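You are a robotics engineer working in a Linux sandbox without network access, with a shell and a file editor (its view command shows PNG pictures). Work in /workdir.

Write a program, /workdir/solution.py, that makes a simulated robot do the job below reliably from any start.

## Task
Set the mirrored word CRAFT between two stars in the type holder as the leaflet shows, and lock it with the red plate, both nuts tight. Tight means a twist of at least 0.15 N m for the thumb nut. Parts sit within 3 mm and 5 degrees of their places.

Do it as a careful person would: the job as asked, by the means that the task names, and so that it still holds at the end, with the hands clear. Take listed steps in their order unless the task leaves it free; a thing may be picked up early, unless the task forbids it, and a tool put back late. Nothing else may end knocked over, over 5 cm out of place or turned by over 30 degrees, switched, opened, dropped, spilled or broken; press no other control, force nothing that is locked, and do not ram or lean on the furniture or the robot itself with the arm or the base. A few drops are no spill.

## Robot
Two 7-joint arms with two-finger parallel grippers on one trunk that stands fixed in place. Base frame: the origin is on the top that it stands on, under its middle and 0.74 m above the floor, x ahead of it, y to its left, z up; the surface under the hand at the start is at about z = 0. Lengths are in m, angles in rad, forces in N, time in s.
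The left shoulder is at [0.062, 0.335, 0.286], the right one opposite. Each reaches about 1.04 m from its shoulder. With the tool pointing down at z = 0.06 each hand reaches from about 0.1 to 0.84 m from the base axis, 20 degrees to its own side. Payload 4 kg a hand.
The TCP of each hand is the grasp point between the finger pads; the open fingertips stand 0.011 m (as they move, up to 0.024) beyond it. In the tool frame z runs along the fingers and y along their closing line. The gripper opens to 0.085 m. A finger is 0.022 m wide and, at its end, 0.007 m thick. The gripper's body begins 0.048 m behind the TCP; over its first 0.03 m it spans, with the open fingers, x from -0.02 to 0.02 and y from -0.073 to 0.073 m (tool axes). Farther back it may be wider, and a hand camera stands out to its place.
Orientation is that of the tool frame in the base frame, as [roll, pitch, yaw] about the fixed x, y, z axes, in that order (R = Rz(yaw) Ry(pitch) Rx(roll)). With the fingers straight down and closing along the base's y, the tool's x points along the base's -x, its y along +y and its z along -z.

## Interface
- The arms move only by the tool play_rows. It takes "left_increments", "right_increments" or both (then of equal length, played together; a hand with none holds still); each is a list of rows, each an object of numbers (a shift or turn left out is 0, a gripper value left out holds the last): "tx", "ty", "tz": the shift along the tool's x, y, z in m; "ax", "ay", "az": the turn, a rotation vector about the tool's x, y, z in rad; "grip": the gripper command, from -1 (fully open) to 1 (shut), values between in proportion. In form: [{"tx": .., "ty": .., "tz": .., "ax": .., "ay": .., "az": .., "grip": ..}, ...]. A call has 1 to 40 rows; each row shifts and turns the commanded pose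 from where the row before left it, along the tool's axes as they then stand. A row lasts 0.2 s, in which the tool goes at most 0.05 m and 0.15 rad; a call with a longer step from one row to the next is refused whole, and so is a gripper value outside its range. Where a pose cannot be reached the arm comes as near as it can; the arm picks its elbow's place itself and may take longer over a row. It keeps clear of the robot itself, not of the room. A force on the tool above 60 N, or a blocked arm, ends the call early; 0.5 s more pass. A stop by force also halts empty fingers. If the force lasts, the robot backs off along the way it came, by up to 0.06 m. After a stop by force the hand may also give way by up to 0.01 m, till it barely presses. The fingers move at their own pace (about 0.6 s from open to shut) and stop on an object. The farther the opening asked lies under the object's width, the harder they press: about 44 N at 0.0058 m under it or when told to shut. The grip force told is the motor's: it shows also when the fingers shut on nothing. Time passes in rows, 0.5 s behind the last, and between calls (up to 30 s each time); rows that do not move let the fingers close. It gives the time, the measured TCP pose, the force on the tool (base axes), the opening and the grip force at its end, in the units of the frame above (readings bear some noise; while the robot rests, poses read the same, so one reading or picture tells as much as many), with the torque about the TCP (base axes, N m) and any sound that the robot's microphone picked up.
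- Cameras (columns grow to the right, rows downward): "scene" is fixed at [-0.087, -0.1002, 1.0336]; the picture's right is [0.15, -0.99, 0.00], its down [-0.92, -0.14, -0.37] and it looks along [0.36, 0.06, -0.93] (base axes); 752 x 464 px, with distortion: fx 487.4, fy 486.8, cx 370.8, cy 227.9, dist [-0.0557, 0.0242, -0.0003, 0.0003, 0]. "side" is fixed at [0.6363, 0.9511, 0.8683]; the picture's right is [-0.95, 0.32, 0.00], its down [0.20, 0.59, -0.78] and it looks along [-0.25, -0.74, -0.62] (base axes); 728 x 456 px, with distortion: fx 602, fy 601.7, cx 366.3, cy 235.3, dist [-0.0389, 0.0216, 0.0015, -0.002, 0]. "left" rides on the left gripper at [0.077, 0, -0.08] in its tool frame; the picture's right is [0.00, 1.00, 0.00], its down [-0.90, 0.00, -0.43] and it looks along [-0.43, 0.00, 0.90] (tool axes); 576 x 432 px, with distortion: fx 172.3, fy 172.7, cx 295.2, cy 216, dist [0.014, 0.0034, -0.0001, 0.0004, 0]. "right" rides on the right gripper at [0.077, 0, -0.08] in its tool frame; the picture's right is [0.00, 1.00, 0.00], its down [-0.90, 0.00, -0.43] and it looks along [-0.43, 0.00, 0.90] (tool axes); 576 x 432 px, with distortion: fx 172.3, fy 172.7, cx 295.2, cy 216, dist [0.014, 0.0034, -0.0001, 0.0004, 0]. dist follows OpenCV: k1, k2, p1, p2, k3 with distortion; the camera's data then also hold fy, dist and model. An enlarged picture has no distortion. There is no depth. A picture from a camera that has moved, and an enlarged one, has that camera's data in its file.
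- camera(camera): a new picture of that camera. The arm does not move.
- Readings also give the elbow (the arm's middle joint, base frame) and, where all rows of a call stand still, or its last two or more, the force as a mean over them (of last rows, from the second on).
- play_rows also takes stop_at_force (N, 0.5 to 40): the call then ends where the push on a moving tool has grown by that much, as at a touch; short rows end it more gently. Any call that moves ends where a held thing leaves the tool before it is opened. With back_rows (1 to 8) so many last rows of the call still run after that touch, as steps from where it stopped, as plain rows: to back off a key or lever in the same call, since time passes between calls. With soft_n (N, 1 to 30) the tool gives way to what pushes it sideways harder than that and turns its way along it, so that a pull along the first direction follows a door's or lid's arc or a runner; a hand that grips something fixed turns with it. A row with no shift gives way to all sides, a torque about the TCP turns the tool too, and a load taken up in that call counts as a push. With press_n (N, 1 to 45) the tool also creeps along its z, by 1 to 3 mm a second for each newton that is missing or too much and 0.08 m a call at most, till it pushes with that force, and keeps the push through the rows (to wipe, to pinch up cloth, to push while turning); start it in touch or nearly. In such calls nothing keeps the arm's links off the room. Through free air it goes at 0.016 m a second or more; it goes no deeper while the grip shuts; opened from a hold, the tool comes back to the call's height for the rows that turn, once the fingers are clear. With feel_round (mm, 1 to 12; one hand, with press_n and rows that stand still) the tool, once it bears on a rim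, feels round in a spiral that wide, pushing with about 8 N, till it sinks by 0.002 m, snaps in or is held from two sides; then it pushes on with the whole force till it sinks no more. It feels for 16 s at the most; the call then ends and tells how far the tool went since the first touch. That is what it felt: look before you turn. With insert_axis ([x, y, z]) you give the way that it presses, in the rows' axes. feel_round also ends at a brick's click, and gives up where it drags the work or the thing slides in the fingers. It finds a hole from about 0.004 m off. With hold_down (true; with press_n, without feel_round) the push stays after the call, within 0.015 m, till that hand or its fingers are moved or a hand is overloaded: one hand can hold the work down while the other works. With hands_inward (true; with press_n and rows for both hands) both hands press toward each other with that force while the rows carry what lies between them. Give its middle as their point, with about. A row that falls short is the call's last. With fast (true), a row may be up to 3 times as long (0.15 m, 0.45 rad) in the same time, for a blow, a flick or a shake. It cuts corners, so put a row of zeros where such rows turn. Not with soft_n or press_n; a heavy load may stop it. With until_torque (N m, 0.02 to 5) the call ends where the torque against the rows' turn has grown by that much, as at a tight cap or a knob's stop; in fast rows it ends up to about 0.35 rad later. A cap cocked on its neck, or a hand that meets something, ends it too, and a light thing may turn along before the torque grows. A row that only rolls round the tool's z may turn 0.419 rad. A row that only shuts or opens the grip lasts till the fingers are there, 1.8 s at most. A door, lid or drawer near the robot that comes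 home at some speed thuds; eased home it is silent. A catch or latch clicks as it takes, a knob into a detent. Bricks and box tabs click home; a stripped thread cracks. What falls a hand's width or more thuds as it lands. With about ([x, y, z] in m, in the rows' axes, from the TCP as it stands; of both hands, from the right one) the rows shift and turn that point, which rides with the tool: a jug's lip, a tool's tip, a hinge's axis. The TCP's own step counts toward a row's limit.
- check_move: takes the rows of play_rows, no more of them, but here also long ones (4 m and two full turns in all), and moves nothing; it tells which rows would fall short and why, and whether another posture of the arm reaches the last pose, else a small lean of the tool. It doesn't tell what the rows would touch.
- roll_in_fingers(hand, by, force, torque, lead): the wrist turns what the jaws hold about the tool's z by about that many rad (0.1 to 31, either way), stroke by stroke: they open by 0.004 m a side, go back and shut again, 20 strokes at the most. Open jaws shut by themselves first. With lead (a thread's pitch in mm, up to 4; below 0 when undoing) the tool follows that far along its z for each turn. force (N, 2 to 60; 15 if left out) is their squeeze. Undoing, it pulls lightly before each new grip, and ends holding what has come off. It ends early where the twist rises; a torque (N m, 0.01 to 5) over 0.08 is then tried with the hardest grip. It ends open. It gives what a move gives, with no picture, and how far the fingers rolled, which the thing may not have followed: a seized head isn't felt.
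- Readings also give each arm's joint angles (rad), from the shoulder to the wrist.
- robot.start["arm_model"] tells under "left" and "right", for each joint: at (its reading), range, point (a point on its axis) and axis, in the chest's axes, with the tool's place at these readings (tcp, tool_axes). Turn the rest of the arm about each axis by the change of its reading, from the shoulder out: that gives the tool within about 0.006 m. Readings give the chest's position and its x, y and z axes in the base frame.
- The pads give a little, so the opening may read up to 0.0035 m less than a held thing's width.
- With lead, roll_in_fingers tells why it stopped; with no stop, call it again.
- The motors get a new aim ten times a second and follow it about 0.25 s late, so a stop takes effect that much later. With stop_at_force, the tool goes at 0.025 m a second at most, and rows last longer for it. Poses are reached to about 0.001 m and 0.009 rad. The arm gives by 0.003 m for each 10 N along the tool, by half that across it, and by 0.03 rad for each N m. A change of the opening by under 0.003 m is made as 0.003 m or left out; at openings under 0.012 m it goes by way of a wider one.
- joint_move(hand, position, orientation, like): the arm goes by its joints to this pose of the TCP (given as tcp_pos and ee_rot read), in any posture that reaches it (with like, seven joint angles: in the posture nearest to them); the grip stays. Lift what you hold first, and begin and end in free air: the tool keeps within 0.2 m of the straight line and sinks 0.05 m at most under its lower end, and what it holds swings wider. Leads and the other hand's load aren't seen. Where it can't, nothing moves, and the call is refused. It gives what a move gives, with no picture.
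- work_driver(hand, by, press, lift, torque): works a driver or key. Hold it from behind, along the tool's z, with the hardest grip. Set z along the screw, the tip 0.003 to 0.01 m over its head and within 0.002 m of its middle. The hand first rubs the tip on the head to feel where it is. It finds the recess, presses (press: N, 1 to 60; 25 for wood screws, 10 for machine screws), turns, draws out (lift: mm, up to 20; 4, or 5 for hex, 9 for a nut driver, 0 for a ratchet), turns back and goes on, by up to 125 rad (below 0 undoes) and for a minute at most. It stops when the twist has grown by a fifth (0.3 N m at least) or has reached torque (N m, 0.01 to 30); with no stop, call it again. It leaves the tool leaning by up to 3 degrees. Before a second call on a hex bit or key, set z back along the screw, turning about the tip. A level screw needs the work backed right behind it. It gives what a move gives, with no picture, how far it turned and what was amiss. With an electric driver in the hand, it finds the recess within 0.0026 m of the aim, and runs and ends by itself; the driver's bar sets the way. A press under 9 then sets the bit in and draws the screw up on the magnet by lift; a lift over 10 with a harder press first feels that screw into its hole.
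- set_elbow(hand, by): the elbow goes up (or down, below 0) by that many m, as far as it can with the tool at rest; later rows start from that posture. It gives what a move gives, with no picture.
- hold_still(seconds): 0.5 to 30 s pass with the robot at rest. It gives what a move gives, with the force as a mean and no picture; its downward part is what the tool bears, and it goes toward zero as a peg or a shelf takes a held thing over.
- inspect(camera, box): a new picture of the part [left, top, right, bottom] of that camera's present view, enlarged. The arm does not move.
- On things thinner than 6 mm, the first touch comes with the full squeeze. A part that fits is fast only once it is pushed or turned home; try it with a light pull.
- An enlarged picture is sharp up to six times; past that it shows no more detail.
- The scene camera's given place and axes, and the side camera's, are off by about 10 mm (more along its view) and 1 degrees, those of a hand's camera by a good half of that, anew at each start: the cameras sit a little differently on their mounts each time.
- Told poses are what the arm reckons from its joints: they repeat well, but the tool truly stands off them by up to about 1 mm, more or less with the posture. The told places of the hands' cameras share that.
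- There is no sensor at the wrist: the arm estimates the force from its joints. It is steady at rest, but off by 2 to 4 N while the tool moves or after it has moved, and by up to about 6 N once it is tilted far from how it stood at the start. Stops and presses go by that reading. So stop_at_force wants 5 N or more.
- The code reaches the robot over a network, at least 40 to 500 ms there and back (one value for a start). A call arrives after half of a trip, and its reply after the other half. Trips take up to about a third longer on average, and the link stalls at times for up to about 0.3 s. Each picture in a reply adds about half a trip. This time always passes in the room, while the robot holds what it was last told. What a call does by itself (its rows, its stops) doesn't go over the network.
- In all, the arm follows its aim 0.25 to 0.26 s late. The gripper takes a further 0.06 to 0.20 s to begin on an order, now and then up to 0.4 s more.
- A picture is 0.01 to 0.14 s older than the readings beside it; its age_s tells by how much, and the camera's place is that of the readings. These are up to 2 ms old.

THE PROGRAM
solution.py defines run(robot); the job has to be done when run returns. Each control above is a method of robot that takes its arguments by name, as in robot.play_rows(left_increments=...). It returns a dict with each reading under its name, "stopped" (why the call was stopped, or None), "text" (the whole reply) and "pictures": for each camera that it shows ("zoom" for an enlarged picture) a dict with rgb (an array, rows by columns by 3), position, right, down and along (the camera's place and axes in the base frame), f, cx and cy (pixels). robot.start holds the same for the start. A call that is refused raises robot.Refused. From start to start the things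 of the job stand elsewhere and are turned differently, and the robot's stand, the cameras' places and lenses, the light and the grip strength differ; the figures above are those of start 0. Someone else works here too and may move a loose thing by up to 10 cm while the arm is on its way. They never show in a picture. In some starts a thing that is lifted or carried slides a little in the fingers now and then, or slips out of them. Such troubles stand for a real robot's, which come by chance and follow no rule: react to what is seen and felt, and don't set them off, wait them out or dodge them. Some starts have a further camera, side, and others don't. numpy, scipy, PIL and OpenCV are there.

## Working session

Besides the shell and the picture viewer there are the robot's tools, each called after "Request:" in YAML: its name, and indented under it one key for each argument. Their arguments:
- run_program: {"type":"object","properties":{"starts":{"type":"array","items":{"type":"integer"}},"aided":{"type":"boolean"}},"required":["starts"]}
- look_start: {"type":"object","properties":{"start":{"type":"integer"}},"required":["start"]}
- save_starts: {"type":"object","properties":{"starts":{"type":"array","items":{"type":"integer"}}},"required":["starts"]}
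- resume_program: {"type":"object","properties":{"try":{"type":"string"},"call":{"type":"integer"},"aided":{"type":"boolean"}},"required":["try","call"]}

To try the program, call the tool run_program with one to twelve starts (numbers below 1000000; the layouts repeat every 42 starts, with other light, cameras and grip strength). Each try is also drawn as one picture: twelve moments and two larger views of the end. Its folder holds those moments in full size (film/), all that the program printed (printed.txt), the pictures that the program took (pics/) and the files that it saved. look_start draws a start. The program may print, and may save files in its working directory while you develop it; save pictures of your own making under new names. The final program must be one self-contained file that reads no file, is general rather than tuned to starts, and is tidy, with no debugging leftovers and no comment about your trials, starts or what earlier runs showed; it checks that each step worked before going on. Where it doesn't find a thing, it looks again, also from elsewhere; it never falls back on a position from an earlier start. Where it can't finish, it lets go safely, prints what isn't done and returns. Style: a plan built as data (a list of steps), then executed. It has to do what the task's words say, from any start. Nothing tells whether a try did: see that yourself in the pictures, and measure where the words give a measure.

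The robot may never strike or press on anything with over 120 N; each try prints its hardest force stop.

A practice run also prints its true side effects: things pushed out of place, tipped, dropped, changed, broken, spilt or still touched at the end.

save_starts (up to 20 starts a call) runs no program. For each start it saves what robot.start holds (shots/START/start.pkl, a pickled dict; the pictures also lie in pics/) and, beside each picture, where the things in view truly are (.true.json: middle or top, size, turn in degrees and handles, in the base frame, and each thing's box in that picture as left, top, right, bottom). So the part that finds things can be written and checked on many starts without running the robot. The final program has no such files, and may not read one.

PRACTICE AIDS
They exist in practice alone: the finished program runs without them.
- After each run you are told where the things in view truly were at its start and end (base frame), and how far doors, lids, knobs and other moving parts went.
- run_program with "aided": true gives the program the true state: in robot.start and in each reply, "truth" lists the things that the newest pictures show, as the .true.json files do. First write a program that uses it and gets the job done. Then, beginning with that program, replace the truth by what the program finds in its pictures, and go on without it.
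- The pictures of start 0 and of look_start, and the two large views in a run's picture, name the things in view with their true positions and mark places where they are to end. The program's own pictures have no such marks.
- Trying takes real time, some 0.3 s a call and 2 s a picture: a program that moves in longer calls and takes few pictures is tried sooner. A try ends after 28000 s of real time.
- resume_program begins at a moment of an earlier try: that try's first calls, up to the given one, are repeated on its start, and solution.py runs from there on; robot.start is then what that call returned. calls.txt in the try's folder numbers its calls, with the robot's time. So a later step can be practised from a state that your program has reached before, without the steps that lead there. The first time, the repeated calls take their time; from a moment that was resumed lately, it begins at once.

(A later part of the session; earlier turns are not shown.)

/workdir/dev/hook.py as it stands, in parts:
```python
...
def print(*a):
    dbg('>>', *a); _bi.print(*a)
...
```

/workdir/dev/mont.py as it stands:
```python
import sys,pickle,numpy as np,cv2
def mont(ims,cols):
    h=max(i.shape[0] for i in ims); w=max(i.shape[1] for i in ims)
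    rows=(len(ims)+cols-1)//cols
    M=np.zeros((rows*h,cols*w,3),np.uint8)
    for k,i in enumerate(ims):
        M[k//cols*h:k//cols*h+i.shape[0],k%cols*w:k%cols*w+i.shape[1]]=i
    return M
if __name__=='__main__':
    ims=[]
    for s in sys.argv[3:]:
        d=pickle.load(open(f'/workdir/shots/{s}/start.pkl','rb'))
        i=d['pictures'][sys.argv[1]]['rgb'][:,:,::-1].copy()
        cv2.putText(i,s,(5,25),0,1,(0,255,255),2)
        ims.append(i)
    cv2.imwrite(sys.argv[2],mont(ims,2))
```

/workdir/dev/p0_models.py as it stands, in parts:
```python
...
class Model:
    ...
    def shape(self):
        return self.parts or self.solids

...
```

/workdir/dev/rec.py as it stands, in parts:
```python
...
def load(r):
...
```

View /workdir/runs/054_start4056/film.png

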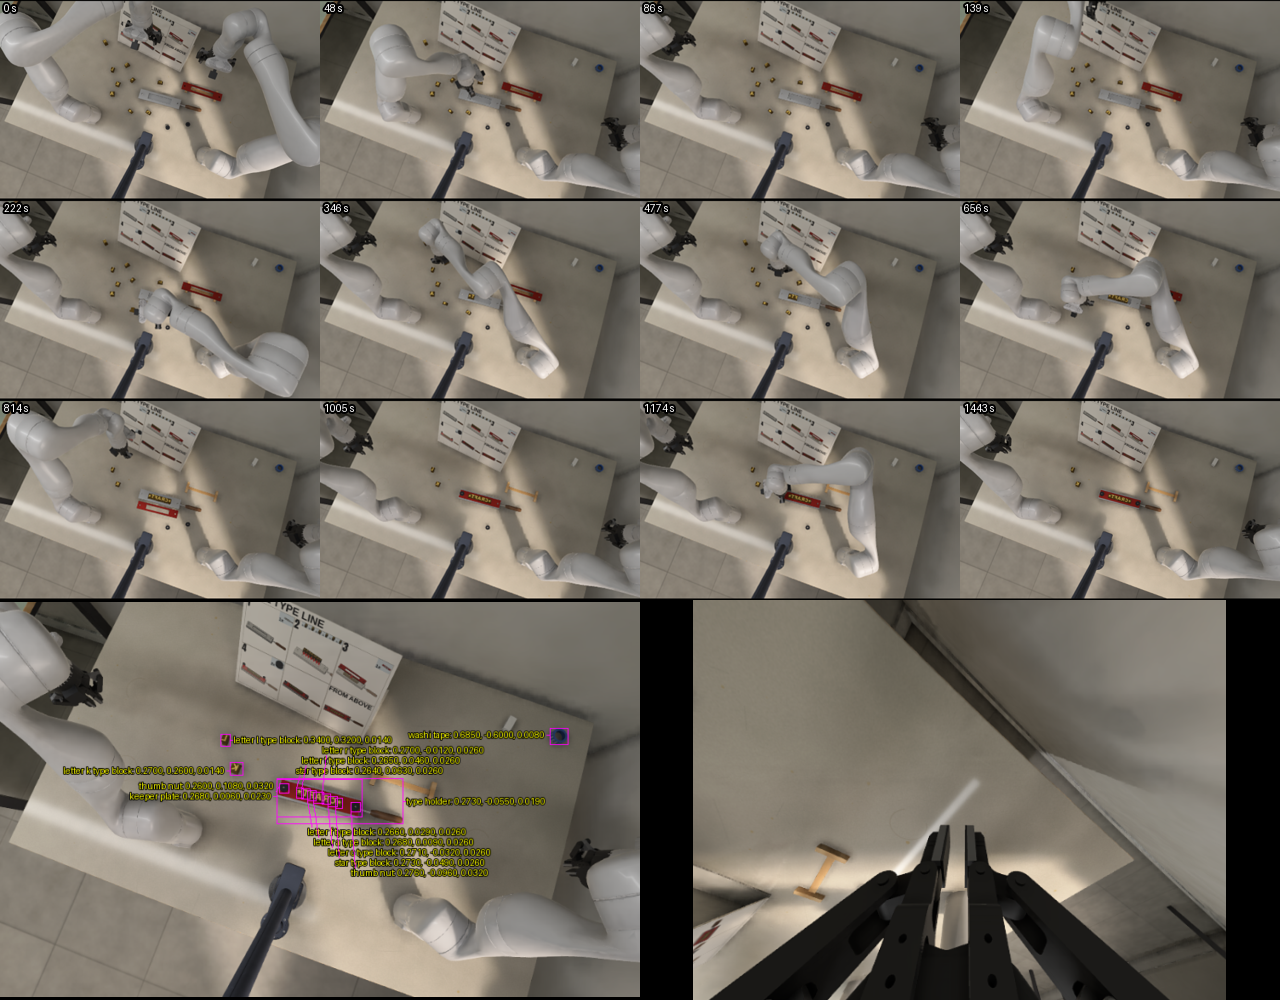

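```bash
cd /workdir; cat > dev/chk.py <<'E'
import numpy as np
# end truth in mm: holder (x,y,yaw); free-end star,T,F,A,R,C,handle star; plate; nuts
D={
4032:((240,-86,-173),[(357,-71),(340,-73),(322,-75),(303,-78),(282,-80),(263,-82),(245,-85),(300,-77),(401,-65),(199,-91)]),
4035:((270,39,-90),[(269,157),(270,140),(270,122),(270,103),(270,82),(270,62),(270,44),(270,100),(269,202),(271,-2)]),
4039:((334,-4,-86),[(326,114),(328,97),(328,80),(330,60),(331,39),(332,20),(334,2),(330,58),(323,159),(337,-45)]),
4042:((324,-113,-88),[(319,5),(320,-12),(321,-29),(321,-49),(322,-70),(323,-89),(323,-108),(321,-51),(317,50),(325,-153)]),
4046:((303,31,-87),[(296,149),(297,132),(298,115),(299,95),(300,74),(302,55),(303,37),(300,92),(293,194),(305,-9)]),
4049:((466,27,97),[(482,-90),(480,-73),(477,-55),(475,-36),(472,-15),(469,4),(467,23),(475,-33),(487,-134),(461,68)]),
4053:((330,-146,-98),[(346,-29),(343,-46),(341,-63),(339,-82),(336,-103),(333,-123),(331,-141),(338,-85),(352,16),(325,-186)]),
4056:((273,-55,-86),[(264,63),(265,46),(266,29),(268,9),(270,-12),(271,-32),(273,-49),(268,6),(260,108),(276,-96)]),
4060:((479,-7,-177),[(597,-1),(580,-1),(563,-3),(543,-4),(522,-4),(503,-5),(484,-6),(540,-4),(642,1),(438,-9)]),
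4063:((275,42,-90),[(276,160),(276,143),(276,125),(275,106),(275,85),(275,65),(275,47),(276,102),(276,205),(274,1)]),
4067:((320,-61,-90),[(320,57),(320,40),(320,22),(320,3),(320,-18),(321,-38),(320,-57),(320,0),(320,102),(320,-102)]),
4070:((411,-33,176),[(529,-40),(512,-39),(494,-38),(475,-37),(454,-35),(434,-34),(417,-33),(472,-37),(574,-44),(370,-30)]),
}
w=np.array([16,18,17,22,20,19,16]); nom=np.r_[np.cumsum(w)-w/2-64,0,-102,102]
for s,((x,y,a),P) in D.items():
    P=np.array(P,float); u=P[9]-P[8]; u/=np.linalg.norm(u); c=(P[8]+P[9])/2
    L=np.c_[(P-c)@u-nom,(P-c)@[-u[1],u[0]]]
    print(s,'axis err %.1f deg'%((np.degrees(np.arctan2(u[1],u[0]))-a+180)%360-180),'centre from holder middle %.1f'%((c-(x,y))@u),'worst %.1f mm'%np.linalg.norm(L,axis=1).max())
E
python3 dev/chk.py
```

```text
4032 axis err 0.3 deg centre from holder middle -60.5 worst 1.5 mm
4035 axis err 0.6 deg centre from holder middle -61.0 worst 1.1 mm
4039 axis err -0.1 deg centre from holder middle -61.1 worst 1.6 mm
4042 axis err 0.3 deg centre from holder middle -61.6 worst 1.3 mm
4046 axis err 0.4 deg centre from holder middle -61.6 worst 1.2 mm
4049 axis err 0.3 deg centre from holder middle -60.5 worst 1.7 mm
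4053 axis err 0.4 deg centre from holder middle -61.6 worst 1.0 mm
4056 axis err 0.5 deg centre from holder middle -61.2 worst 1.6 mm
4060 axis err -0.2 deg centre from holder middle -61.1 worst 1.7 mm
4063 axis err -0.6 deg centre from holder middle -61.0 worst 1.4 mm
4067 axis err 0.0 deg centre from holder middle -61.0 worst 1.1 mm
4070 axis err 0.1 deg centre from holder middle -61.1 worst 1.4 mm
```

```bash
cd /workdir; grep -n "stopped\|stop" runs/054_start4070/calls.txt | head; sed -n 1,5p runs/054_start4070/calls.txt | cut -c1-250; grep -c . runs/054_start4070/calls.txt
```

```text
1 1.2 s play_rows
2 2.1 s play_rows
3 2.2 s camera
4 3.4 s camera
5 5.5 s hold_still
755
```

Request:
run_program:
  starts: [4033,4034,4036,4041,4043,4044,4045,4047,4050,4052,4054,4055]

```text
start 4033: the program ran to its end; ended at 1369 s after 1056 calls; force stops 0; side effects: none; picture: runs/055_start4033/film.png
truly, at the start (base frame, m): type holder middle [0.336, 0.094, 0.019], turned -88.0 degrees; star type block middle [0.465, 0.26, 0.014], turned -19.0 degrees; letter t type block middle [0.239, 0.143, 0.014], turned 65.0 degrees; letter f type block middle [0.093, 0.126, 0.014], turned -167.0 degrees; letter a type block middle [0.234, 0.483, 0.014], turned -158.0 degrees; letter r type block middle [0.37, 0.52, 0.014], turned -140.0 degrees; letter c type block middle [0.167, 0.362, 0.014], turned -74.0 degrees; star type block middle [0.224, 0.433, 0.014], turned 160.0 degrees; keeper plate middle [0.423, -0.087, 0.015], turned -91.0 degrees; thumb nut middle [0.248, 0.097, 0.006], turned 110.0 degrees; thumb nut middle [0.173, -0.146, 0.006], turned -68.0 degrees; plate rest middle [0.423, -0.087, 0.006], turned -91.0 degrees; leaflet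 middle [0.642, 0.215, 0.133], turned -105.0 degrees; letter k type block middle [0.32, 0.31, 0.014], turned -93.0 degrees; letter l type block middle [0.39, 0.37, 0.014], turned -87.0 degrees
truly, at the end (base frame, m): type holder middle [0.332, 0.095, 0.019], turned -89.0 degrees; star type block middle [0.33, 0.213, 0.026], turned -89.0 degrees; letter t type block middle [0.331, 0.196, 0.026], turned -89.0 degrees; letter f type block middle [0.331, 0.179, 0.026], turned -89.0 degrees; letter a type block middle [0.332, 0.159, 0.026], turned -89.0 degrees; letter r type block middle [0.331, 0.138, 0.026], turned -89.0 degrees; letter c type block middle [0.332, 0.119, 0.026], turned -89.0 degrees; star type block middle [0.332, 0.101, 0.026], turned -89.0 degrees; keeper plate middle [0.331, 0.157, 0.023], turned -89.0 degrees; thumb nut middle [0.33, 0.258, 0.032], turned 54.0 degrees; thumb nut middle [0.333, 0.054, 0.032], turned 153.0 degrees; letter l type block middle [0.39, 0.37, 0.014], turned -87.0 degrees; letter k type block middle [0.32, 0.31, 0.014], turned -93.0 degrees
Done: find the leaflet
Setback in 'find the parts': block T is no longer where it was
Done: find the parts
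Setback in 'set block 1, *': the * slipped out of the fingers
Done: find the parts
Done: set block 1, *
Done: set block 2, T
Setback in 'set block 3, F': the F slipped out of the fingers
Done: find the parts
Done: stand up what has fallen
Setback in 'set block 3, F': the F slipped out of the fingers
Done: find the parts
Done: set block 3, F
Done: set block 4, A
Setback in 'set block 5, R': the R slipped out of the fingers
Done: find the parts
Done: set block 5, R
Setback in 'set block 6, C': the C slipped out of the fingers
Done: find the parts
Setback in 'set block 6, C': the C slipped out of the fingers
Done: find the parts
Done: set block 6, C
Done: set block 7, *
Done: lay the plate on
Setback in 'put a nut on the stud at the free end': the nut slipped out of the fingers
Done: find the parts
Done: put a nut on the stud at the free end
Done: tighten the nut at the free end
Done: put a nut on the stud at the handle
Done: tighten the nut at the handle
Done: take the hands away

start 4034: the program ran to its end; ended at 870 s after 611 calls; force stops 0; side effects: none; picture: runs/055_start4034/film.png
truly, at the start (base frame, m): type holder middle [0.329, -0.171, 0.019], turned -93.0 degrees; star type block middle [0.373, 0.256, 0.014], turned -172.0 degrees; letter t type block middle [0.327, 0.045, 0.014], turned 70.0 degrees; letter f type block middle [0.178, -0.128, 0.014], turned -24.0 degrees; letter a type block middle [0.207, -0.283, 0.014], turned 8.0 degrees; letter r type block middle [0.415, -0.044, 0.014], turned 32.0 degrees; letter c type block middle [0.255, -0.086, 0.014], turned -178.0 degrees; star type block middle [0.238, 0.017, 0.014], turned 71.0 degrees; keeper plate middle [0.434, -0.31, 0.015], turned -91.0 degrees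; thumb nut middle [0.219, -0.234, 0.006], turned 102.0 degrees; thumb nut middle [0.188, -0.34, 0.006], turned -124.0 degrees; letter k type block middle [0.32, 0.11, 0.014], turned -93.0 degrees; leaflet middle [0.64, -0.088, 0.133], turned -74.0 degrees; letter l type block middle [0.39, 0.17, 0.014], turned -87.0 degrees; plate rest middle [0.434, -0.31, 0.006], turned -91.0 degrees; eraser middle [0.72, -0.6, 0.006], turned -104.0 degrees
truly, at the end (base frame, m): type holder middle [0.33, -0.171, 0.019], turned -92.0 degrees; star type block middle [0.335, -0.053, 0.026], turned -92.0 degrees; letter t type block middle [0.334, -0.07, 0.026], turned -92.0 degrees; letter f type block middle [0.333, -0.087, 0.026], turned -92.0 degrees; letter a type block middle [0.333, -0.107, 0.026], turned -92.0 degrees; letter r type block middle [0.332, -0.128, 0.026], turned -92.0 degrees; letter c type block middle [0.331, -0.148, 0.026], turned -92.0 degrees; star type block middle [0.33, -0.166, 0.026], turned -92.0 degrees; keeper plate middle [0.333, -0.11, 0.023], turned -92.0 degrees; thumb nut middle [0.337, -0.008, 0.032], turned -3.0 degrees; thumb nut middle [0.328, -0.212, 0.032], turned 129.0 degrees; plate rest middle [0.434, -0.31, 0.006], turned -91.0 degrees
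Done: find the leaflet
Done: find the parts
Setback in 'set block 1, *': the right arm does not see the * where it was
Done: find the parts
Done: set block 1, *
Done: set block 2, T
Done: set block 3, F
Done: set block 4, A
Done: set block 5, R
Done: set block 6, C
Done: set block 7, *
Done: lay the plate on
Done: put a nut on the stud at the free end
Done: tighten the nut at the free end
Done: put a nut on the stud at the handle
Done: tighten the nut at the handle
Done: take the hands away

start 4036: the program ran to its end; ended at 978 s after 698 calls; force stops 0; side effects: none; picture: runs/055_start4036/film.png
truly, at the start (base frame, m): type holder middle [0.279, -0.052, 0.019], turned -86.0 degrees; star type block middle [0.364, 0.076, 0.014], turned -166.0 degrees; letter t type block middle [0.441, 0.284, 0.014], turned 115.0 degrees; letter f type block middle [0.361, -0.023, 0.014], turned -5.0 degrees; letter a type block middle [0.064, 0.133, 0.014], turned 75.0 degrees; letter r type block middle [0.12, 0.018, 0.014], turned -175.0 degrees; letter c type block middle [0.12, 0.255, 0.014], turned 88.0 degrees; star type block middle [0.206, 0.187, 0.014], turned 76.0 degrees; keeper plate middle [0.409, -0.184, 0.015], turned -106.0 degrees; thumb nut middle [0.092, -0.104, 0.006], turned -96.0 degrees; thumb nut middle [0.194, -0.119, 0.006], turned -117.0 degrees; letter l type block middle [0.34, 0.27, 0.014], turned -87.0 degrees; letter k type block middle [0.27, 0.21, 0.014], turned -93.0 degrees; plate rest middle [0.409, -0.184, 0.006], turned -106.0 degrees; leaflet middle [0.616, -0.023, 0.133], turned -81.0 degrees
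truly, at the end (base frame, m): type holder middle [0.279, -0.052, 0.019], turned -86.0 degrees; star type block middle [0.27, 0.065, 0.026], turned -86.0 degrees; letter t type block middle [0.272, 0.048, 0.026], turned -86.0 degrees; letter f type block middle [0.273, 0.031, 0.026], turned -86.0 degrees; letter a type block middle [0.275, 0.011, 0.026], turned -86.0 degrees; letter r type block middle [0.276, -0.01, 0.026], turned -86.0 degrees; letter c type block middle [0.277, -0.029, 0.026], turned -86.0 degrees; star type block middle [0.279, -0.048, 0.026], turned -86.0 degrees; keeper plate middle [0.275, 0.008, 0.023], turned -86.0 degrees; thumb nut middle [0.282, -0.093, 0.032], turned 160.0 degrees; thumb nut middle [0.268, 0.11, 0.032], turned 83.0 degrees; letter l type block middle [0.34, 0.27, 0.014], turned -87.0 degrees; letter k type block middle [0.27, 0.21, 0.014], turned -93.0 degrees; eraser middle [0.67, -0.5, 0.006], turned -104.0 degrees; washi tape middle [0.685, -0.65, 0.008], turned -79.0 degrees
Done: find the leaflet
Done: find the parts
Done: set block 1, *
Setback in 'set block 2, T': the left arm did not close its fingers on the T
Done: find the parts
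Done: set block 2, T
Done: set block 3, F
Done: set block 4, A
Done: set block 5, R
Done: set block 6, C
Done: set block 7, *
Done: lay the plate on
Done: put a nut on the stud at the free end
Done: tighten the nut at the free end
Done: put a nut on the stud at the handle
Done: tighten the nut at the handle
Done: take the hands away

start 4041: the program ran to its end; ended at 844 s after 590 calls; force stops 0; side effects: none; picture: runs/055_start4041/film.png
truly, at the start (base frame, m): type holder middle [0.33, -0.194, 0.019], turned -96.0 degrees; star type block middle [0.29, 0.027, 0.014], turned -65.0 degrees; letter t type block middle [0.568, 0.269, 0.014], turned 107.0 degrees; letter f type block middle [0.15, 0.142, 0.014], turned 7.0 degrees; letter a type block middle [0.348, 0.052, 0.014], turned 19.0 degrees; letter r type block middle [0.213, 0.082, 0.014], turned -133.0 degrees; letter c type block middle [0.247, -0.094, 0.014], turned -102.0 degrees; star type block middle [0.259, 0.176, 0.014], turned -75.0 degrees; keeper plate middle [0.457, -0.269, 0.015], turned -85.0 degrees; thumb nut middle [0.236, -0.256, 0.006], turned 14.0 degrees; thumb nut middle [0.194, -0.34, 0.006], turned -66.0 degrees; leaflet middle [0.635, 0.002, 0.133], turned -97.0 degrees; letter l type block middle [0.39, 0.17, 0.014], turned -87.0 degrees; plate rest middle [0.457, -0.269, 0.006], turned -85.0 degrees; letter k type block middle [0.32, 0.11, 0.014], turned -93.0 degrees
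truly, at the end (base frame, m): type holder middle [0.33, -0.195, 0.019], turned -96.0 degrees; star type block middle [0.343, -0.077, 0.026], turned -96.0 degrees; letter t type block middle [0.342, -0.094, 0.026], turned -96.0 degrees; letter f type block middle [0.34, -0.112, 0.026], turned -96.0 degrees; letter a type block middle [0.337, -0.131, 0.026], turned -96.0 degrees; letter r type block middle [0.335, -0.152, 0.026], turned -96.0 degrees; letter c type block middle [0.333, -0.171, 0.026], turned -96.0 degrees; star type block middle [0.331, -0.189, 0.026], turned -96.0 degrees; keeper plate middle [0.337, -0.134, 0.023], turned -97.0 degrees; thumb nut middle [0.348, -0.033, 0.032], turned -95.0 degrees; thumb nut middle [0.326, -0.235, 0.032], turned -179.0 degrees; plate rest middle [0.457, -0.269, 0.006], turned -85.0 degrees
Done: find the leaflet
Done: find the parts
Done: set block 1, *
Done: set block 2, T
Done: set block 3, F
Done: set block 4, A
Done: set block 5, R
Done: set block 6, C
Done: set block 7, *
Done: lay the plate on
Done: put a nut on the stud at the free end
Done: tighten the nut at the free end
Done: put a nut on the stud at the handle
Done: tighten the nut at the handle
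Done: take the hands away

start 4043: the program ran to its end; ended at 835 s after 630 calls; force stops 0; side effects: none; picture: runs/055_start4043/film.png
truly, at the start (base frame, m): type holder middle [0.326, -0.162, 0.019], turned -88.0 degrees; star type block middle [0.238, -0.122, 0.014], turned -140.0 degrees; letter t type block middle [0.54, 0.198, 0.014], turned -79.0 degrees; letter f type block middle [0.146, 0.074, 0.014], turned 143.0 degrees; letter a type block middle [0.454, 0.001, 0.014], turned -174.0 degrees; letter r type block middle [0.176, -0.132, 0.014], turned 63.0 degrees; letter c type block middle [0.335, 0.24, 0.014], turned -117.0 degrees; star type block middle [0.19, 0.019, 0.014], turned -68.0 degrees; keeper plate middle [0.43, -0.32, 0.015], turned -90.0 degrees; thumb nut middle [0.225, -0.188, 0.006], turned -92.0 degrees; thumb nut middle [0.201, -0.242, 0.006], turned -51.0 degrees; plate rest middle [0.43, -0.32, 0.006], turned -90.0 degrees; leaflet middle [0.592, -0.104, 0.133], turned -93.0 degrees; letter k type block middle [0.32, 0.11, 0.014], turned -93.0 degrees; letter l type block middle [0.39, 0.17, 0.014], turned -87.0 degrees
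truly, at the end (base frame, m): type holder middle [0.326, -0.162, 0.019], turned -88.0 degrees; star type block middle [0.326, -0.158, 0.026], turned -88.0 degrees; letter t type block middle [0.323, -0.061, 0.026], turned -88.0 degrees; letter f type block middle [0.323, -0.078, 0.026], turned -88.0 degrees; letter a type block middle [0.324, -0.098, 0.026], turned -88.0 degrees; letter r type block middle [0.325, -0.119, 0.026], turned -88.0 degrees; letter c type block middle [0.325, -0.138, 0.026], turned -88.0 degrees; star type block middle [0.322, -0.044, 0.026], turned -88.0 degrees; keeper plate middle [0.324, -0.101, 0.023], turned 92.0 degrees; thumb nut middle [0.321, 0.001, 0.032], turned 170.0 degrees; thumb nut middle [0.327, -0.203, 0.032], turned -151.0 degrees; plate rest middle [0.43, -0.32, 0.006], turned -90.0 degrees
Done: find the leaflet
Done: find the parts
Done: set block 1, *
Done: set block 2, T
Done: set block 3, F
Done: set block 4, A
Done: set block 5, R
Done: set block 6, C
Setback in 'set block 7, *': the left arm did not close its fingers on the *
Done: find the parts
Done: set block 7, *
Done: lay the plate on
Done: put a nut on the stud at the free end
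Done: tighten the nut at the free end
Done: put a nut on the stud at the handle
Done: tighten the nut at the handle
Done: take the hands away

start 4044: the program ran to its end; ended at 1067 s after 820 calls; force stops 0; side effects: none; picture: runs/055_start4044/film.png
truly, at the start (base frame, m): type holder middle [0.463, -0.01, 0.019], turned -180.0 degrees; star type block middle [0.518, -0.135, 0.014], turned -152.0 degrees; letter t type block middle [0.697, -0.062, 0.014], turned 87.0 degrees; letter f type block middle [0.494, 0.132, 0.014], turned 122.0 degrees; letter a type block middle [0.646, 0.18, 0.014], turned -169.0 degrees; letter r type block middle [0.618, -0.147, 0.014], turned 20.0 degrees; letter c type block middle [0.586, 0.177, 0.014], turned 116.0 degrees; star type block middle [0.643, -0.073, 0.014], turned 165.0 degrees; keeper plate middle [0.246, -0.143, 0.015], turned 179.0 degrees; thumb nut middle [0.295, 0.112, 0.006], turned -151.0 degrees; thumb nut middle [0.247, 0.048, 0.006], turned -67.0 degrees; leaflet middle [0.473, -0.354, 0.133], turned -180.0 degrees; plate rest middle [0.246, -0.143, 0.006], turned 179.0 degrees; letter k type block middle [0.71, -0.02, 0.014], turned 177.0 degrees
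truly, at the end (base frame, m): type holder middle [0.463, -0.01, 0.019], turned -179.0 degrees; star type block middle [0.468, -0.01, 0.026], turned -180.0 degrees; letter t type block middle [0.564, -0.009, 0.026], turned -179.0 degrees; letter f type block middle [0.547, -0.009, 0.026], turned -179.0 degrees; letter a type block middle [0.527, -0.01, 0.026], turned -179.0 degrees; letter r type block middle [0.506, -0.009, 0.026], turned -179.0 degrees; letter c type block middle [0.487, -0.01, 0.026], turned -179.0 degrees; star type block middle [0.581, -0.008, 0.026], turned -179.0 degrees; keeper plate middle [0.525, -0.01, 0.023], turned -179.0 degrees; thumb nut middle [0.626, -0.008, 0.032], turned 136.0 degrees; thumb nut middle [0.422, -0.01, 0.032], turned -143.0 degrees; leaflet middle [0.473, -0.354, 0.133], turned -180.0 degrees; plate rest middle [0.246, -0.143, 0.006], turned 180.0 degrees
Done: find the leaflet
Setback in 'find the parts': block * is no longer where it was
Done: find the parts
Done: set block 1, *
Done: set block 2, T
Done: set block 3, F
Done: set block 4, A
Done: set block 5, R
Done: set block 6, C
Done: set block 7, *
Setback in 'lay the plate on': the plate slipped out of the fingers
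Done: find the parts
Done: lay the plate on
Done: put a nut on the stud at the free end
Done: tighten the nut at the free end
Done: put a nut on the stud at the handle
Done: tighten the nut at the handle
Done: take the hands away

start 4045: the program ran to its end; ended at 998 s after 723 calls; force stops 0; side effects: none; picture: runs/055_start4045/film.png
truly, at the start (base frame, m): type holder middle [0.311, 0.017, 0.019], turned -15.0 degrees; star type block middle [0.357, 0.216, 0.014], turned 143.0 degrees; letter t type block middle [0.352, 0.151, 0.014], turned -80.0 degrees; letter f type block middle [0.234, 0.35, 0.014], turned 71.0 degrees; letter a type block middle [0.374, 0.454, 0.014], turned -148.0 degrees; letter r type block middle [0.132, 0.24, 0.014], turned -40.0 degrees; letter c type block middle [0.205, 0.216, 0.014], turned -18.0 degrees; star type block middle [0.103, 0.17, 0.014], turned 52.0 degrees; keeper plate middle [0.416, -0.232, 0.015], turned -101.0 degrees; thumb nut middle [0.271, -0.163, 0.006], turned 86.0 degrees; thumb nut middle [0.124, -0.221, 0.006], turned -31.0 degrees; plate rest middle [0.416, -0.232, 0.006], turned -101.0 degrees; letter l type block middle [0.34, 0.27, 0.014], turned -87.0 degrees; leaflet middle [0.62, 0.11, 0.133], turned -93.0 degrees; letter k type block middle [0.27, 0.21, 0.014], turned -93.0 degrees
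truly, at the end (base frame, m): type holder middle [0.312, 0.018, 0.019], turned -15.0 degrees; star type block middle [0.198, 0.048, 0.026], turned -15.0 degrees; letter t type block middle [0.215, 0.044, 0.026], turned -15.0 degrees; letter f type block middle [0.231, 0.039, 0.026], turned -15.0 degrees; letter a type block middle [0.25, 0.034, 0.026], turned -15.0 degrees; letter r type block middle [0.271, 0.029, 0.026], turned -15.0 degrees; letter c type block middle [0.289, 0.024, 0.026], turned -15.0 degrees; star type block middle [0.308, 0.019, 0.026], turned -15.0 degrees; keeper plate middle [0.253, 0.033, 0.023], turned 165.0 degrees; thumb nut middle [0.154, 0.059, 0.032], turned 93.0 degrees; thumb nut middle [0.351, 0.007, 0.032], turned -57.0 degrees; letter l type block middle [0.34, 0.27, 0.014], turned -87.0 degrees; letter k type block middle [0.27, 0.21, 0.014], turned -93.0 degrees; plate rest middle [0.416, -0.232, 0.006], turned -101.0 degrees; eraser middle [0.67, -0.5, 0.006], turned -104.0 degrees; washi tape middle [0.685, -0.65, 0.008], turned -79.0 degrees
Done: find the leaflet
Done: find the parts
Done: set block 1, *
Done: set block 2, T
Done: set block 3, F
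Done: set block 4, A
Setback in 'set block 5, R': the R slipped out of the fingers
Done: find the parts
Done: set block 5, R
Done: set block 6, C
Done: set block 7, *
Setback in 'lay the plate on': the plate slipped out of the fingers
Done: find the parts
Done: stand up what has fallen
Done: lay the plate on
Done: put a nut on the stud at the free end
Done: tighten the nut at the free end
Done: put a nut on the stud at the handle
Done: tighten the nut at the handle
Done: take the hands away

start 4047: the program ran to its end; ended at 931 s after 675 calls; force stops 0; side effects: none; picture: runs/055_start4047/film.png
truly, at the start (base frame, m): type holder middle [0.412, -0.018, 0.019], turned -178.0 degrees; star type block middle [0.553, -0.096, 0.014], turned 58.0 degrees; letter t type block middle [0.407, -0.125, 0.014], turned 12.0 degrees; letter f type block middle [0.719, -0.161, 0.014], turned -144.0 degrees; letter a type block middle [0.604, 0.116, 0.014], turned 76.0 degrees; letter r type block middle [0.548, -0.185, 0.014], turned -158.0 degrees; letter c type block middle [0.415, 0.094, 0.014], turned 104.0 degrees; star type block middle [0.637, -0.113, 0.014], turned 120.0 degrees; keeper plate middle [0.27, -0.183, 0.015], turned 179.0 degrees; thumb nut middle [0.361, 0.084, 0.006], turned 114.0 degrees; thumb nut middle [0.305, 0.178, 0.006], turned -141.0 degrees; leaflet middle [0.523, -0.369, 0.133], turned 170.0 degrees; plate rest middle [0.27, -0.183, 0.006], turned 179.0 degrees
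truly, at the end (base frame, m): type holder middle [0.411, -0.018, 0.019], turned -178.0 degrees; star type block middle [0.417, -0.018, 0.026], turned -178.0 degrees; letter t type block middle [0.512, -0.014, 0.026], turned -178.0 degrees; letter f type block middle [0.495, -0.015, 0.026], turned -178.0 degrees; letter a type block middle [0.475, -0.016, 0.026], turned -178.0 degrees; letter r type block middle [0.454, -0.016, 0.026], turned -178.0 degrees; letter c type block middle [0.435, -0.017, 0.026], turned -178.0 degrees; star type block middle [0.529, -0.014, 0.026], turned -178.0 degrees; keeper plate middle [0.472, -0.015, 0.023], turned 2.0 degrees; thumb nut middle [0.574, -0.013, 0.032], turned -73.0 degrees; thumb nut middle [0.37, -0.019, 0.032], turned 150.0 degrees; leaflet middle [0.523, -0.369, 0.133], turned 170.0 degrees; plate rest middle [0.27, -0.183, 0.006], turned 179.0 degrees
Done: find the leaflet
Done: find the parts
Done: set block 1, *
Done: set block 2, T
Done: set block 3, F
Setback in 'set block 4, A': the A slipped out of the fingers
Done: find the parts
Done: stand up what has fallen
Done: set block 4, A
Done: set block 5, R
Done: set block 6, C
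Done: set block 7, *
Done: lay the plate on
Done: put a nut on the stud at the free end
Done: tighten the nut at the free end
Done: put a nut on the stud at the handle
Done: tighten the nut at the handle
Done: take the hands away

start 4050: the program ran to its end; ended at 1481 s after 989 calls; force stops 0; side effects: none; picture: runs/055_start4050/film.png
truly, at the start (base frame, m): type holder middle [0.279, 0.011, 0.019], turned -99.0 degrees; star type block middle [0.462, 0.221, 0.014], turned -59.0 degrees; letter t type block middle [0.458, 0.279, 0.014], turned 80.0 degrees; letter f type block middle [0.323, 0.365, 0.014], turned 146.0 degrees; letter a type block middle [0.418, 0.076, 0.014], turned 108.0 degrees; letter r type block middle [0.16, 0.029, 0.014], turned -74.0 degrees; letter c type block middle [0.135, 0.256, 0.014], turned -159.0 degrees; star type block middle [0.201, 0.334, 0.014], turned -38.0 degrees; keeper plate middle [0.415, -0.2, 0.015], turned -104.0 degrees; thumb nut middle [0.094, -0.084, 0.006], turned -77.0 degrees; thumb nut middle [0.242, -0.208, 0.006], turned -60.0 degrees; leaflet middle [0.634, 0.224, 0.133], turned -84.0 degrees; letter l type block middle [0.34, 0.32, 0.014], turned -87.0 degrees; letter k type block middle [0.27, 0.26, 0.014], turned -93.0 degrees; plate rest middle [0.415, -0.2, 0.006], turned -104.0 degrees
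truly, at the end (base frame, m): type holder middle [0.28, 0.011, 0.019], turned -99.0 degrees; star type block middle [0.298, 0.127, 0.026], turned -99.0 degrees; letter t type block middle [0.296, 0.11, 0.026], turned -99.0 degrees; letter f type block middle [0.293, 0.093, 0.026], turned -99.0 degrees; letter a type block middle [0.29, 0.074, 0.026], turned -99.0 degrees; letter r type block middle [0.287, 0.053, 0.026], turned -99.0 degrees; letter c type block middle [0.283, 0.034, 0.026], turned -99.0 degrees; star type block middle [0.281, 0.015, 0.026], turned -99.0 degrees; keeper plate middle [0.29, 0.07, 0.023], turned 81.0 degrees; thumb nut middle [0.273, -0.03, 0.032], turned 142.0 degrees; thumb nut middle [0.305, 0.172, 0.032], turned 98.0 degrees; letter l type block middle [0.34, 0.32, 0.014], turned -87.0 degrees; letter k type block middle [0.273, 0.262, 0.014], turned -85.0 degrees; washi tape middle [0.685, -0.6, 0.008], turned -79.0 degrees
Done: find the leaflet
Done: find the parts
Done: set block 1, *
Done: set block 2, T
Done: set block 3, F
Done: set block 4, A
Done: set block 5, R
Done: set block 6, C
Setback in 'set block 7, *': the * slipped out of the fingers
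Done: find the parts
Done: stand up what has fallen
Done: find the parts
Done: set block 7, *
Done: lay the plate on
Done: put a nut on the stud at the free end
Done: tighten the nut at the free end
Setback in 'put a nut on the stud at the handle': the nut slipped out of the fingers
Done: find the parts
Setback in 'put a nut on the stud at the handle': the nut is upside down
Done: find the parts
Done: stand up what has fallen
Done: find the parts
Done: stand up what has fallen
Done: find the parts
Setback in 'put a nut on the stud at the handle': the nut slipped out of the fingers
Done: find the parts
Done: put a nut on the stud at the handle
Done: tighten the nut at the handle
Done: take the hands away

start 4052: the program ran to its end; ended at 1099 s after 622 calls; force stops 0; side effects: none; picture: runs/055_start4052/film.png
truly, at the start (base frame, m): type holder middle [0.289, 0.086, 0.019], turned -89.0 degrees; star type block middle [0.139, 0.007, 0.014], turned 123.0 degrees; letter t type block middle [0.395, 0.47, 0.014], turned 88.0 degrees; letter f type block middle [0.128, 0.126, 0.014], turned -78.0 degrees; letter a type block middle [0.437, 0.271, 0.014], turned 121.0 degrees; letter r type block middle [0.421, 0.177, 0.014], turned 58.0 degrees; letter c type block middle [0.439, 0.124, 0.014], turned -65.0 degrees; star type block middle [0.364, 0.258, 0.014], turned 34.0 degrees; keeper plate middle [0.409, -0.096, 0.015], turned -75.0 degrees; thumb nut middle [0.076, 0.027, 0.006], turned -20.0 degrees; thumb nut middle [0.222, -0.032, 0.006], turned -96.0 degrees; plate rest middle [0.409, -0.096, 0.006], turned -75.0 degrees; letter l type block middle [0.34, 0.37, 0.014], turned -87.0 degrees; leaflet middle [0.613, 0.239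, 0.133], turned -79.0 degrees; letter k type block middle [0.27, 0.31, 0.014], turned -93.0 degrees
truly, at the end (base frame, m): type holder middle [0.288, 0.085, 0.019], turned -89.0 degrees; star type block middle [0.289, 0.091, 0.026], turned -89.0 degrees; letter t type block middle [0.286, 0.186, 0.026], turned -89.0 degrees; letter f type block middle [0.287, 0.169, 0.026], turned -89.0 degrees; letter a type block middle [0.287, 0.149, 0.026], turned -89.0 degrees; letter r type block middle [0.287, 0.128, 0.026], turned -89.0 degrees; letter c type block middle [0.288, 0.109, 0.026], turned -89.0 degrees; star type block middle [0.286, 0.203, 0.026], turned -89.0 degrees; keeper plate middle [0.287, 0.146, 0.023], turned -89.0 degrees; thumb nut middle [0.289, 0.044, 0.032], turned -121.0 degrees; thumb nut middle [0.285, 0.248, 0.032], turned -130.0 degrees; letter l type block middle [0.34, 0.37, 0.014], turned -87.0 degrees; letter k type block middle [0.27, 0.31, 0.014], turned -93.0 degrees; washi tape middle [0.685, -0.55, 0.008], turned -79.0 degrees
Done: find the leaflet
Done: find the parts
Done: set block 1, *
Done: set block 2, T
Done: set block 3, F
Done: set block 4, A
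Done: set block 5, R
Done: set block 6, C
Done: set block 7, *
Done: lay the plate on
Done: put a nut on the stud at the free end
Done: tighten the nut at the free end
Done: put a nut on the stud at the handle
Done: tighten the nut at the handle
Done: take the hands away

start 4054: the program ran to its end; ended at 1077 s after 707 calls; force stops 0; side effects: none; picture: runs/055_start4054/film.png
truly, at the start (base frame, m): type holder middle [0.335, -0.102, 0.019], turned -86.0 degrees; star type block middle [0.36, 0.396, 0.014], turned 97.0 degrees; letter t type block middle [0.483, 0.275, 0.014], turned 15.0 degrees; letter f type block middle [0.478, 0.195, 0.014], turned -8.0 degrees; letter a type block middle [0.25, -0.01, 0.014], turned 168.0 degrees; letter r type block middle [0.292, 0.291, 0.014], turned -133.0 degrees; letter c type block middle [0.39, 0.167, 0.014], turned 165.0 degrees; star type block middle [0.462, 0.097, 0.014], turned -26.0 degrees; keeper plate middle [0.47, -0.183, 0.015], turned -57.0 degrees; thumb nut middle [0.262, -0.084, 0.006], turned -141.0 degrees; thumb nut middle [0.221, -0.199, 0.006], turned -69.0 degrees; plate rest middle [0.47, -0.183, 0.006], turned -57.0 degrees; letter l type block middle [0.39, 0.27, 0.014], turned -87.0 degrees; letter k type block middle [0.32, 0.21, 0.014], turned -93.0 degrees; leaflet middle [0.669, 0.067, 0.133], turned -88.0 degrees
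truly, at the end (base frame, m): type holder middle [0.334, -0.102, 0.019], turned -86.0 degrees; star type block middle [0.334, -0.096, 0.026], turned -86.0 degrees; letter t type block middle [0.328, -0.001, 0.026], turned -86.0 degrees; letter f type block middle [0.329, -0.019, 0.026], turned -86.0 degrees; letter a type block middle [0.33, -0.038, 0.026], turned -86.0 degrees; letter r type block middle [0.332, -0.059, 0.026], turned -86.0 degrees; letter c type block middle [0.333, -0.079, 0.026], turned -86.0 degrees; star type block middle [0.327, 0.016, 0.026], turned -86.0 degrees; keeper plate middle [0.33, -0.041, 0.023], turned -86.0 degrees; thumb nut middle [0.324, 0.061, 0.032], turned 97.0 degrees; thumb nut middle [0.337, -0.143, 0.032], turned -164.0 degrees; letter l type block middle [0.39, 0.27, 0.014], turned -87.0 degrees; letter k type block middle [0.32, 0.21, 0.014], turned -93.0 degrees
Done: find the leaflet
Done: find the parts
Done: set block 1, *
Done: set block 2, T
Setback in 'set block 3, F': the F slipped out of the fingers
Done: find the parts
Setback in 'stand up what has fallen': the F slipped out of the fingers
Done: find the parts
Done: stand up what has fallen
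Done: set block 3, F
Done: set block 4, A
Done: set block 5, R
Done: set block 6, C
Done: set block 7, *
Done: lay the plate on
Done: put a nut on the stud at the free end
Done: tighten the nut at the free end
Done: put a nut on the stud at the handle
Done: tighten the nut at the handle
Done: take the hands away

start 4055: the program ran to its end; ended at 842 s after 657 calls; force stops 0; side effects: none; picture: runs/055_start4055/film.png
truly, at the start (base frame, m): type holder middle [0.391, -0.031, 0.019], turned -179.0 degrees; star type block middle [0.637, -0.142, 0.014], turned -107.0 degrees; letter t type block middle [0.495, 0.1, 0.014], turned -165.0 degrees; letter f type block middle [0.695, 0.242, 0.014], turned 103.0 degrees; letter a type block middle [0.631, -0.054, 0.014], turned 33.0 degrees; letter r type block middle [0.632, 0.175, 0.014], turned 176.0 degrees; letter c type block middle [0.812, 0.089, 0.014], turned -174.0 degrees; star type block middle [0.542, 0.207, 0.014], turned 169.0 degrees; keeper plate middle [0.242, -0.146, 0.015], turned -179.0 degrees; thumb nut middle [0.345, 0.177, 0.006], turned 94.0 degrees; thumb nut middle [0.227, 0.03, 0.006], turned 171.0 degrees; leaflet middle [0.462, -0.355, 0.133], turned -174.0 degrees; plate rest middle [0.242, -0.146, 0.006], turned -179.0 degrees
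truly, at the end (base frame, m): type holder middle [0.39, -0.031, 0.019], turned -179.0 degrees; star type block middle [0.508, -0.031, 0.026], turned -179.0 degrees; letter t type block middle [0.491, -0.031, 0.026], turned -179.0 degrees; letter f type block middle [0.473, -0.03, 0.026], turned -179.0 degrees; letter a type block middle [0.454, -0.031, 0.026], turned -179.0 degrees; letter r type block middle [0.433, -0.031, 0.026], turned -179.0 degrees; letter c type block middle [0.413, -0.031, 0.026], turned -179.0 degrees; star type block middle [0.396, -0.032, 0.026], turned -179.0 degrees; keeper plate middle [0.451, -0.031, 0.023], turned -180.0 degrees; thumb nut middle [0.553, -0.03, 0.032], turned 26.0 degrees; thumb nut middle [0.349, -0.032, 0.032], turned 102.0 degrees; leaflet middle [0.462, -0.355, 0.133], turned -174.0 degrees; plate rest middle [0.242, -0.146, 0.006], turned -179.0 degrees
Done: find the leaflet
Setback in 'find the parts': block T is no longer where it was
Done: find the parts
Done: set block 1, *
Done: set block 2, T
Done: set block 3, F
Done: set block 4, A
Done: set block 5, R
Done: set block 6, C
Done: set block 7, *
Done: lay the plate on
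Done: put a nut on the stud at the free end
Done: tighten the nut at the free end
Done: put a nut on the stud at the handle
Done: tighten the nut at the handle
Done: take the hands away
```

```bash
cd /workdir/runs/055_start4036; ls pics | grep png | sed -n 38,75p | tr '\n' ' '; echo; awk '{print $1,$2,$4}' calls.txt | sed -n 135,215p | tr '\n' ';'; cat ../../dev/m.py
```

```text
118_zoom.png 119_zoom.png 120_zoom.png 135_zoom.png 136_zoom.png 137_zoom.png 147_zoom.png 158_left.png 163_zoom.png 167_zoom.png 171_zoom.png 176_zoom.png 180_zoom.png 184_zoom.png 189_zoom.png 190_zoom.png 194_left.png 203_zoom.png 213_zoom.png 214_zoom.png 215_zoom.png 216_zoom.png 233_zoom.png 234_zoom.png 235_zoom.png 240_zoom.png 249_zoom.png 250_zoom.png 251_zoom.png 252_zoom.png 269_zoom.png 270_zoom.png 271_zoom.png 276_zoom.png 294_zoom.png 302_zoom.png 303_zoom.png 304_zoom.png 
135 180.3 play_rows;136 181.4 hold_still;137 181.5 inspect;138 181.7 check_move;139 184.1 play_rows;140 185.2 hold_still;141 185.3 inspect;142 185.6 check_move;143 188.0 play_rows;144 189.1 hold_still;145 189.2 inspect;146 189.4 check_move;147 196.0 play_rows;148 197.1 hold_still;149 197.2 inspect;150 197.4 check_move;151 200.6 play_rows;152 201.7 hold_still;153 201.8 inspect;154 202.0 check_move;155 203.6 play_rows;156 204.7 hold_still;157 204.8 inspect;158 205.0 check_move;159 206.6 play_rows;160 207.8 hold_still;161 207.9 inspect;162 209.8 inspect;163 210.8 check_move;164 213.3 play_rows;165 214.4 hold_still;166 214.6 camera;167 216.0 check_move;168 219.0 play_rows;169 219.8 play_rows;170 220.1 check_move;171 224.2 play_rows;172 226.8 play_rows;173 227.9 hold_still;174 228.0 inspect;175 230.1 play_rows;176 232.1 play_rows;177 233.3 play_rows;178 235.8 play_rows;179 236.0 check_move;180 239.6 play_rows;181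 241.8 play_rows;182 242.9 hold_still;183 243.0 inspect;184 243.2 inspect;185 243.3 inspect;186 243.6 inspect;187 243.9 check_move;188 245.6 play_rows;189 247.6 play_rows;190 248.4 play_rows;191 249.2 play_rows;192 250.0 play_rows;193 250.8 play_rows;194 252.8 play_rows;195 254.1 play_rows;196 255.1 play_rows;197 256.5 play_rows;198 256.6 check_move;199 257.9 play_rows;200 259.0 hold_still;201 259.1 inspect;202 259.3 inspect;203 259.4 inspect;204 260.8 play_rows;205 260.9 check_move;206 264.0 play_rows;207 265.1 hold_still;208 265.2 inspect;209 267.4 play_rows;210 269.4 play_rows;211 270.6 play_rows;212 272.4 play_rows;213 272.6 check_move;214 275.7 play_rows;215 276.8 hold_still;import sys,cv2
sys.path.insert(0,'/workdir/dev')
from mont import mont
out=sys.argv[1]; cols=int(sys.argv[2])
cv2.imwrite(out,mont([cv2.imread(p) for p in sys.argv[3:]],cols))
```

```bash
cd /workdir/runs/055_start4036/pics; python3 /workdir/dev/m.py /tmp/m1.png 3 147_zoom.png 158_left.png 163_zoom.png 190_zoom.png 194_left.png 203_zoom.png; python3 - <<'E'
import json
for n in ('147_zoom','158_left','203_zoom'):
    d=json.load(open(n+'.json')); print(n,{k:d[k] for k in ('position','along') if k in d})
E
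python3 -c "
import cv2; i=cv2.imread('/tmp/m1.png'); print(i.shape); cv2.imwrite('/tmp/m1.png',cv2.resize(i,None,fx=1100/i.shape[1],fy=1100/i.shape[1],interpolation=cv2.INTER_AREA))"
```

```text
147_zoom {'position': [0.4084, 0.3569, 0.1674], 'along': [0.186, -0.3923, -0.9008]}
158_left {'position': [0.4425, 0.2837, 0.2809], 'along': [-0.3015, 0.3094, -0.9019]}
203_zoom {'position': [0.418, 0.1777, 0.1654], 'along': [-0.184, 0.3871, -0.9035]}
(870, 1728, 3)
```

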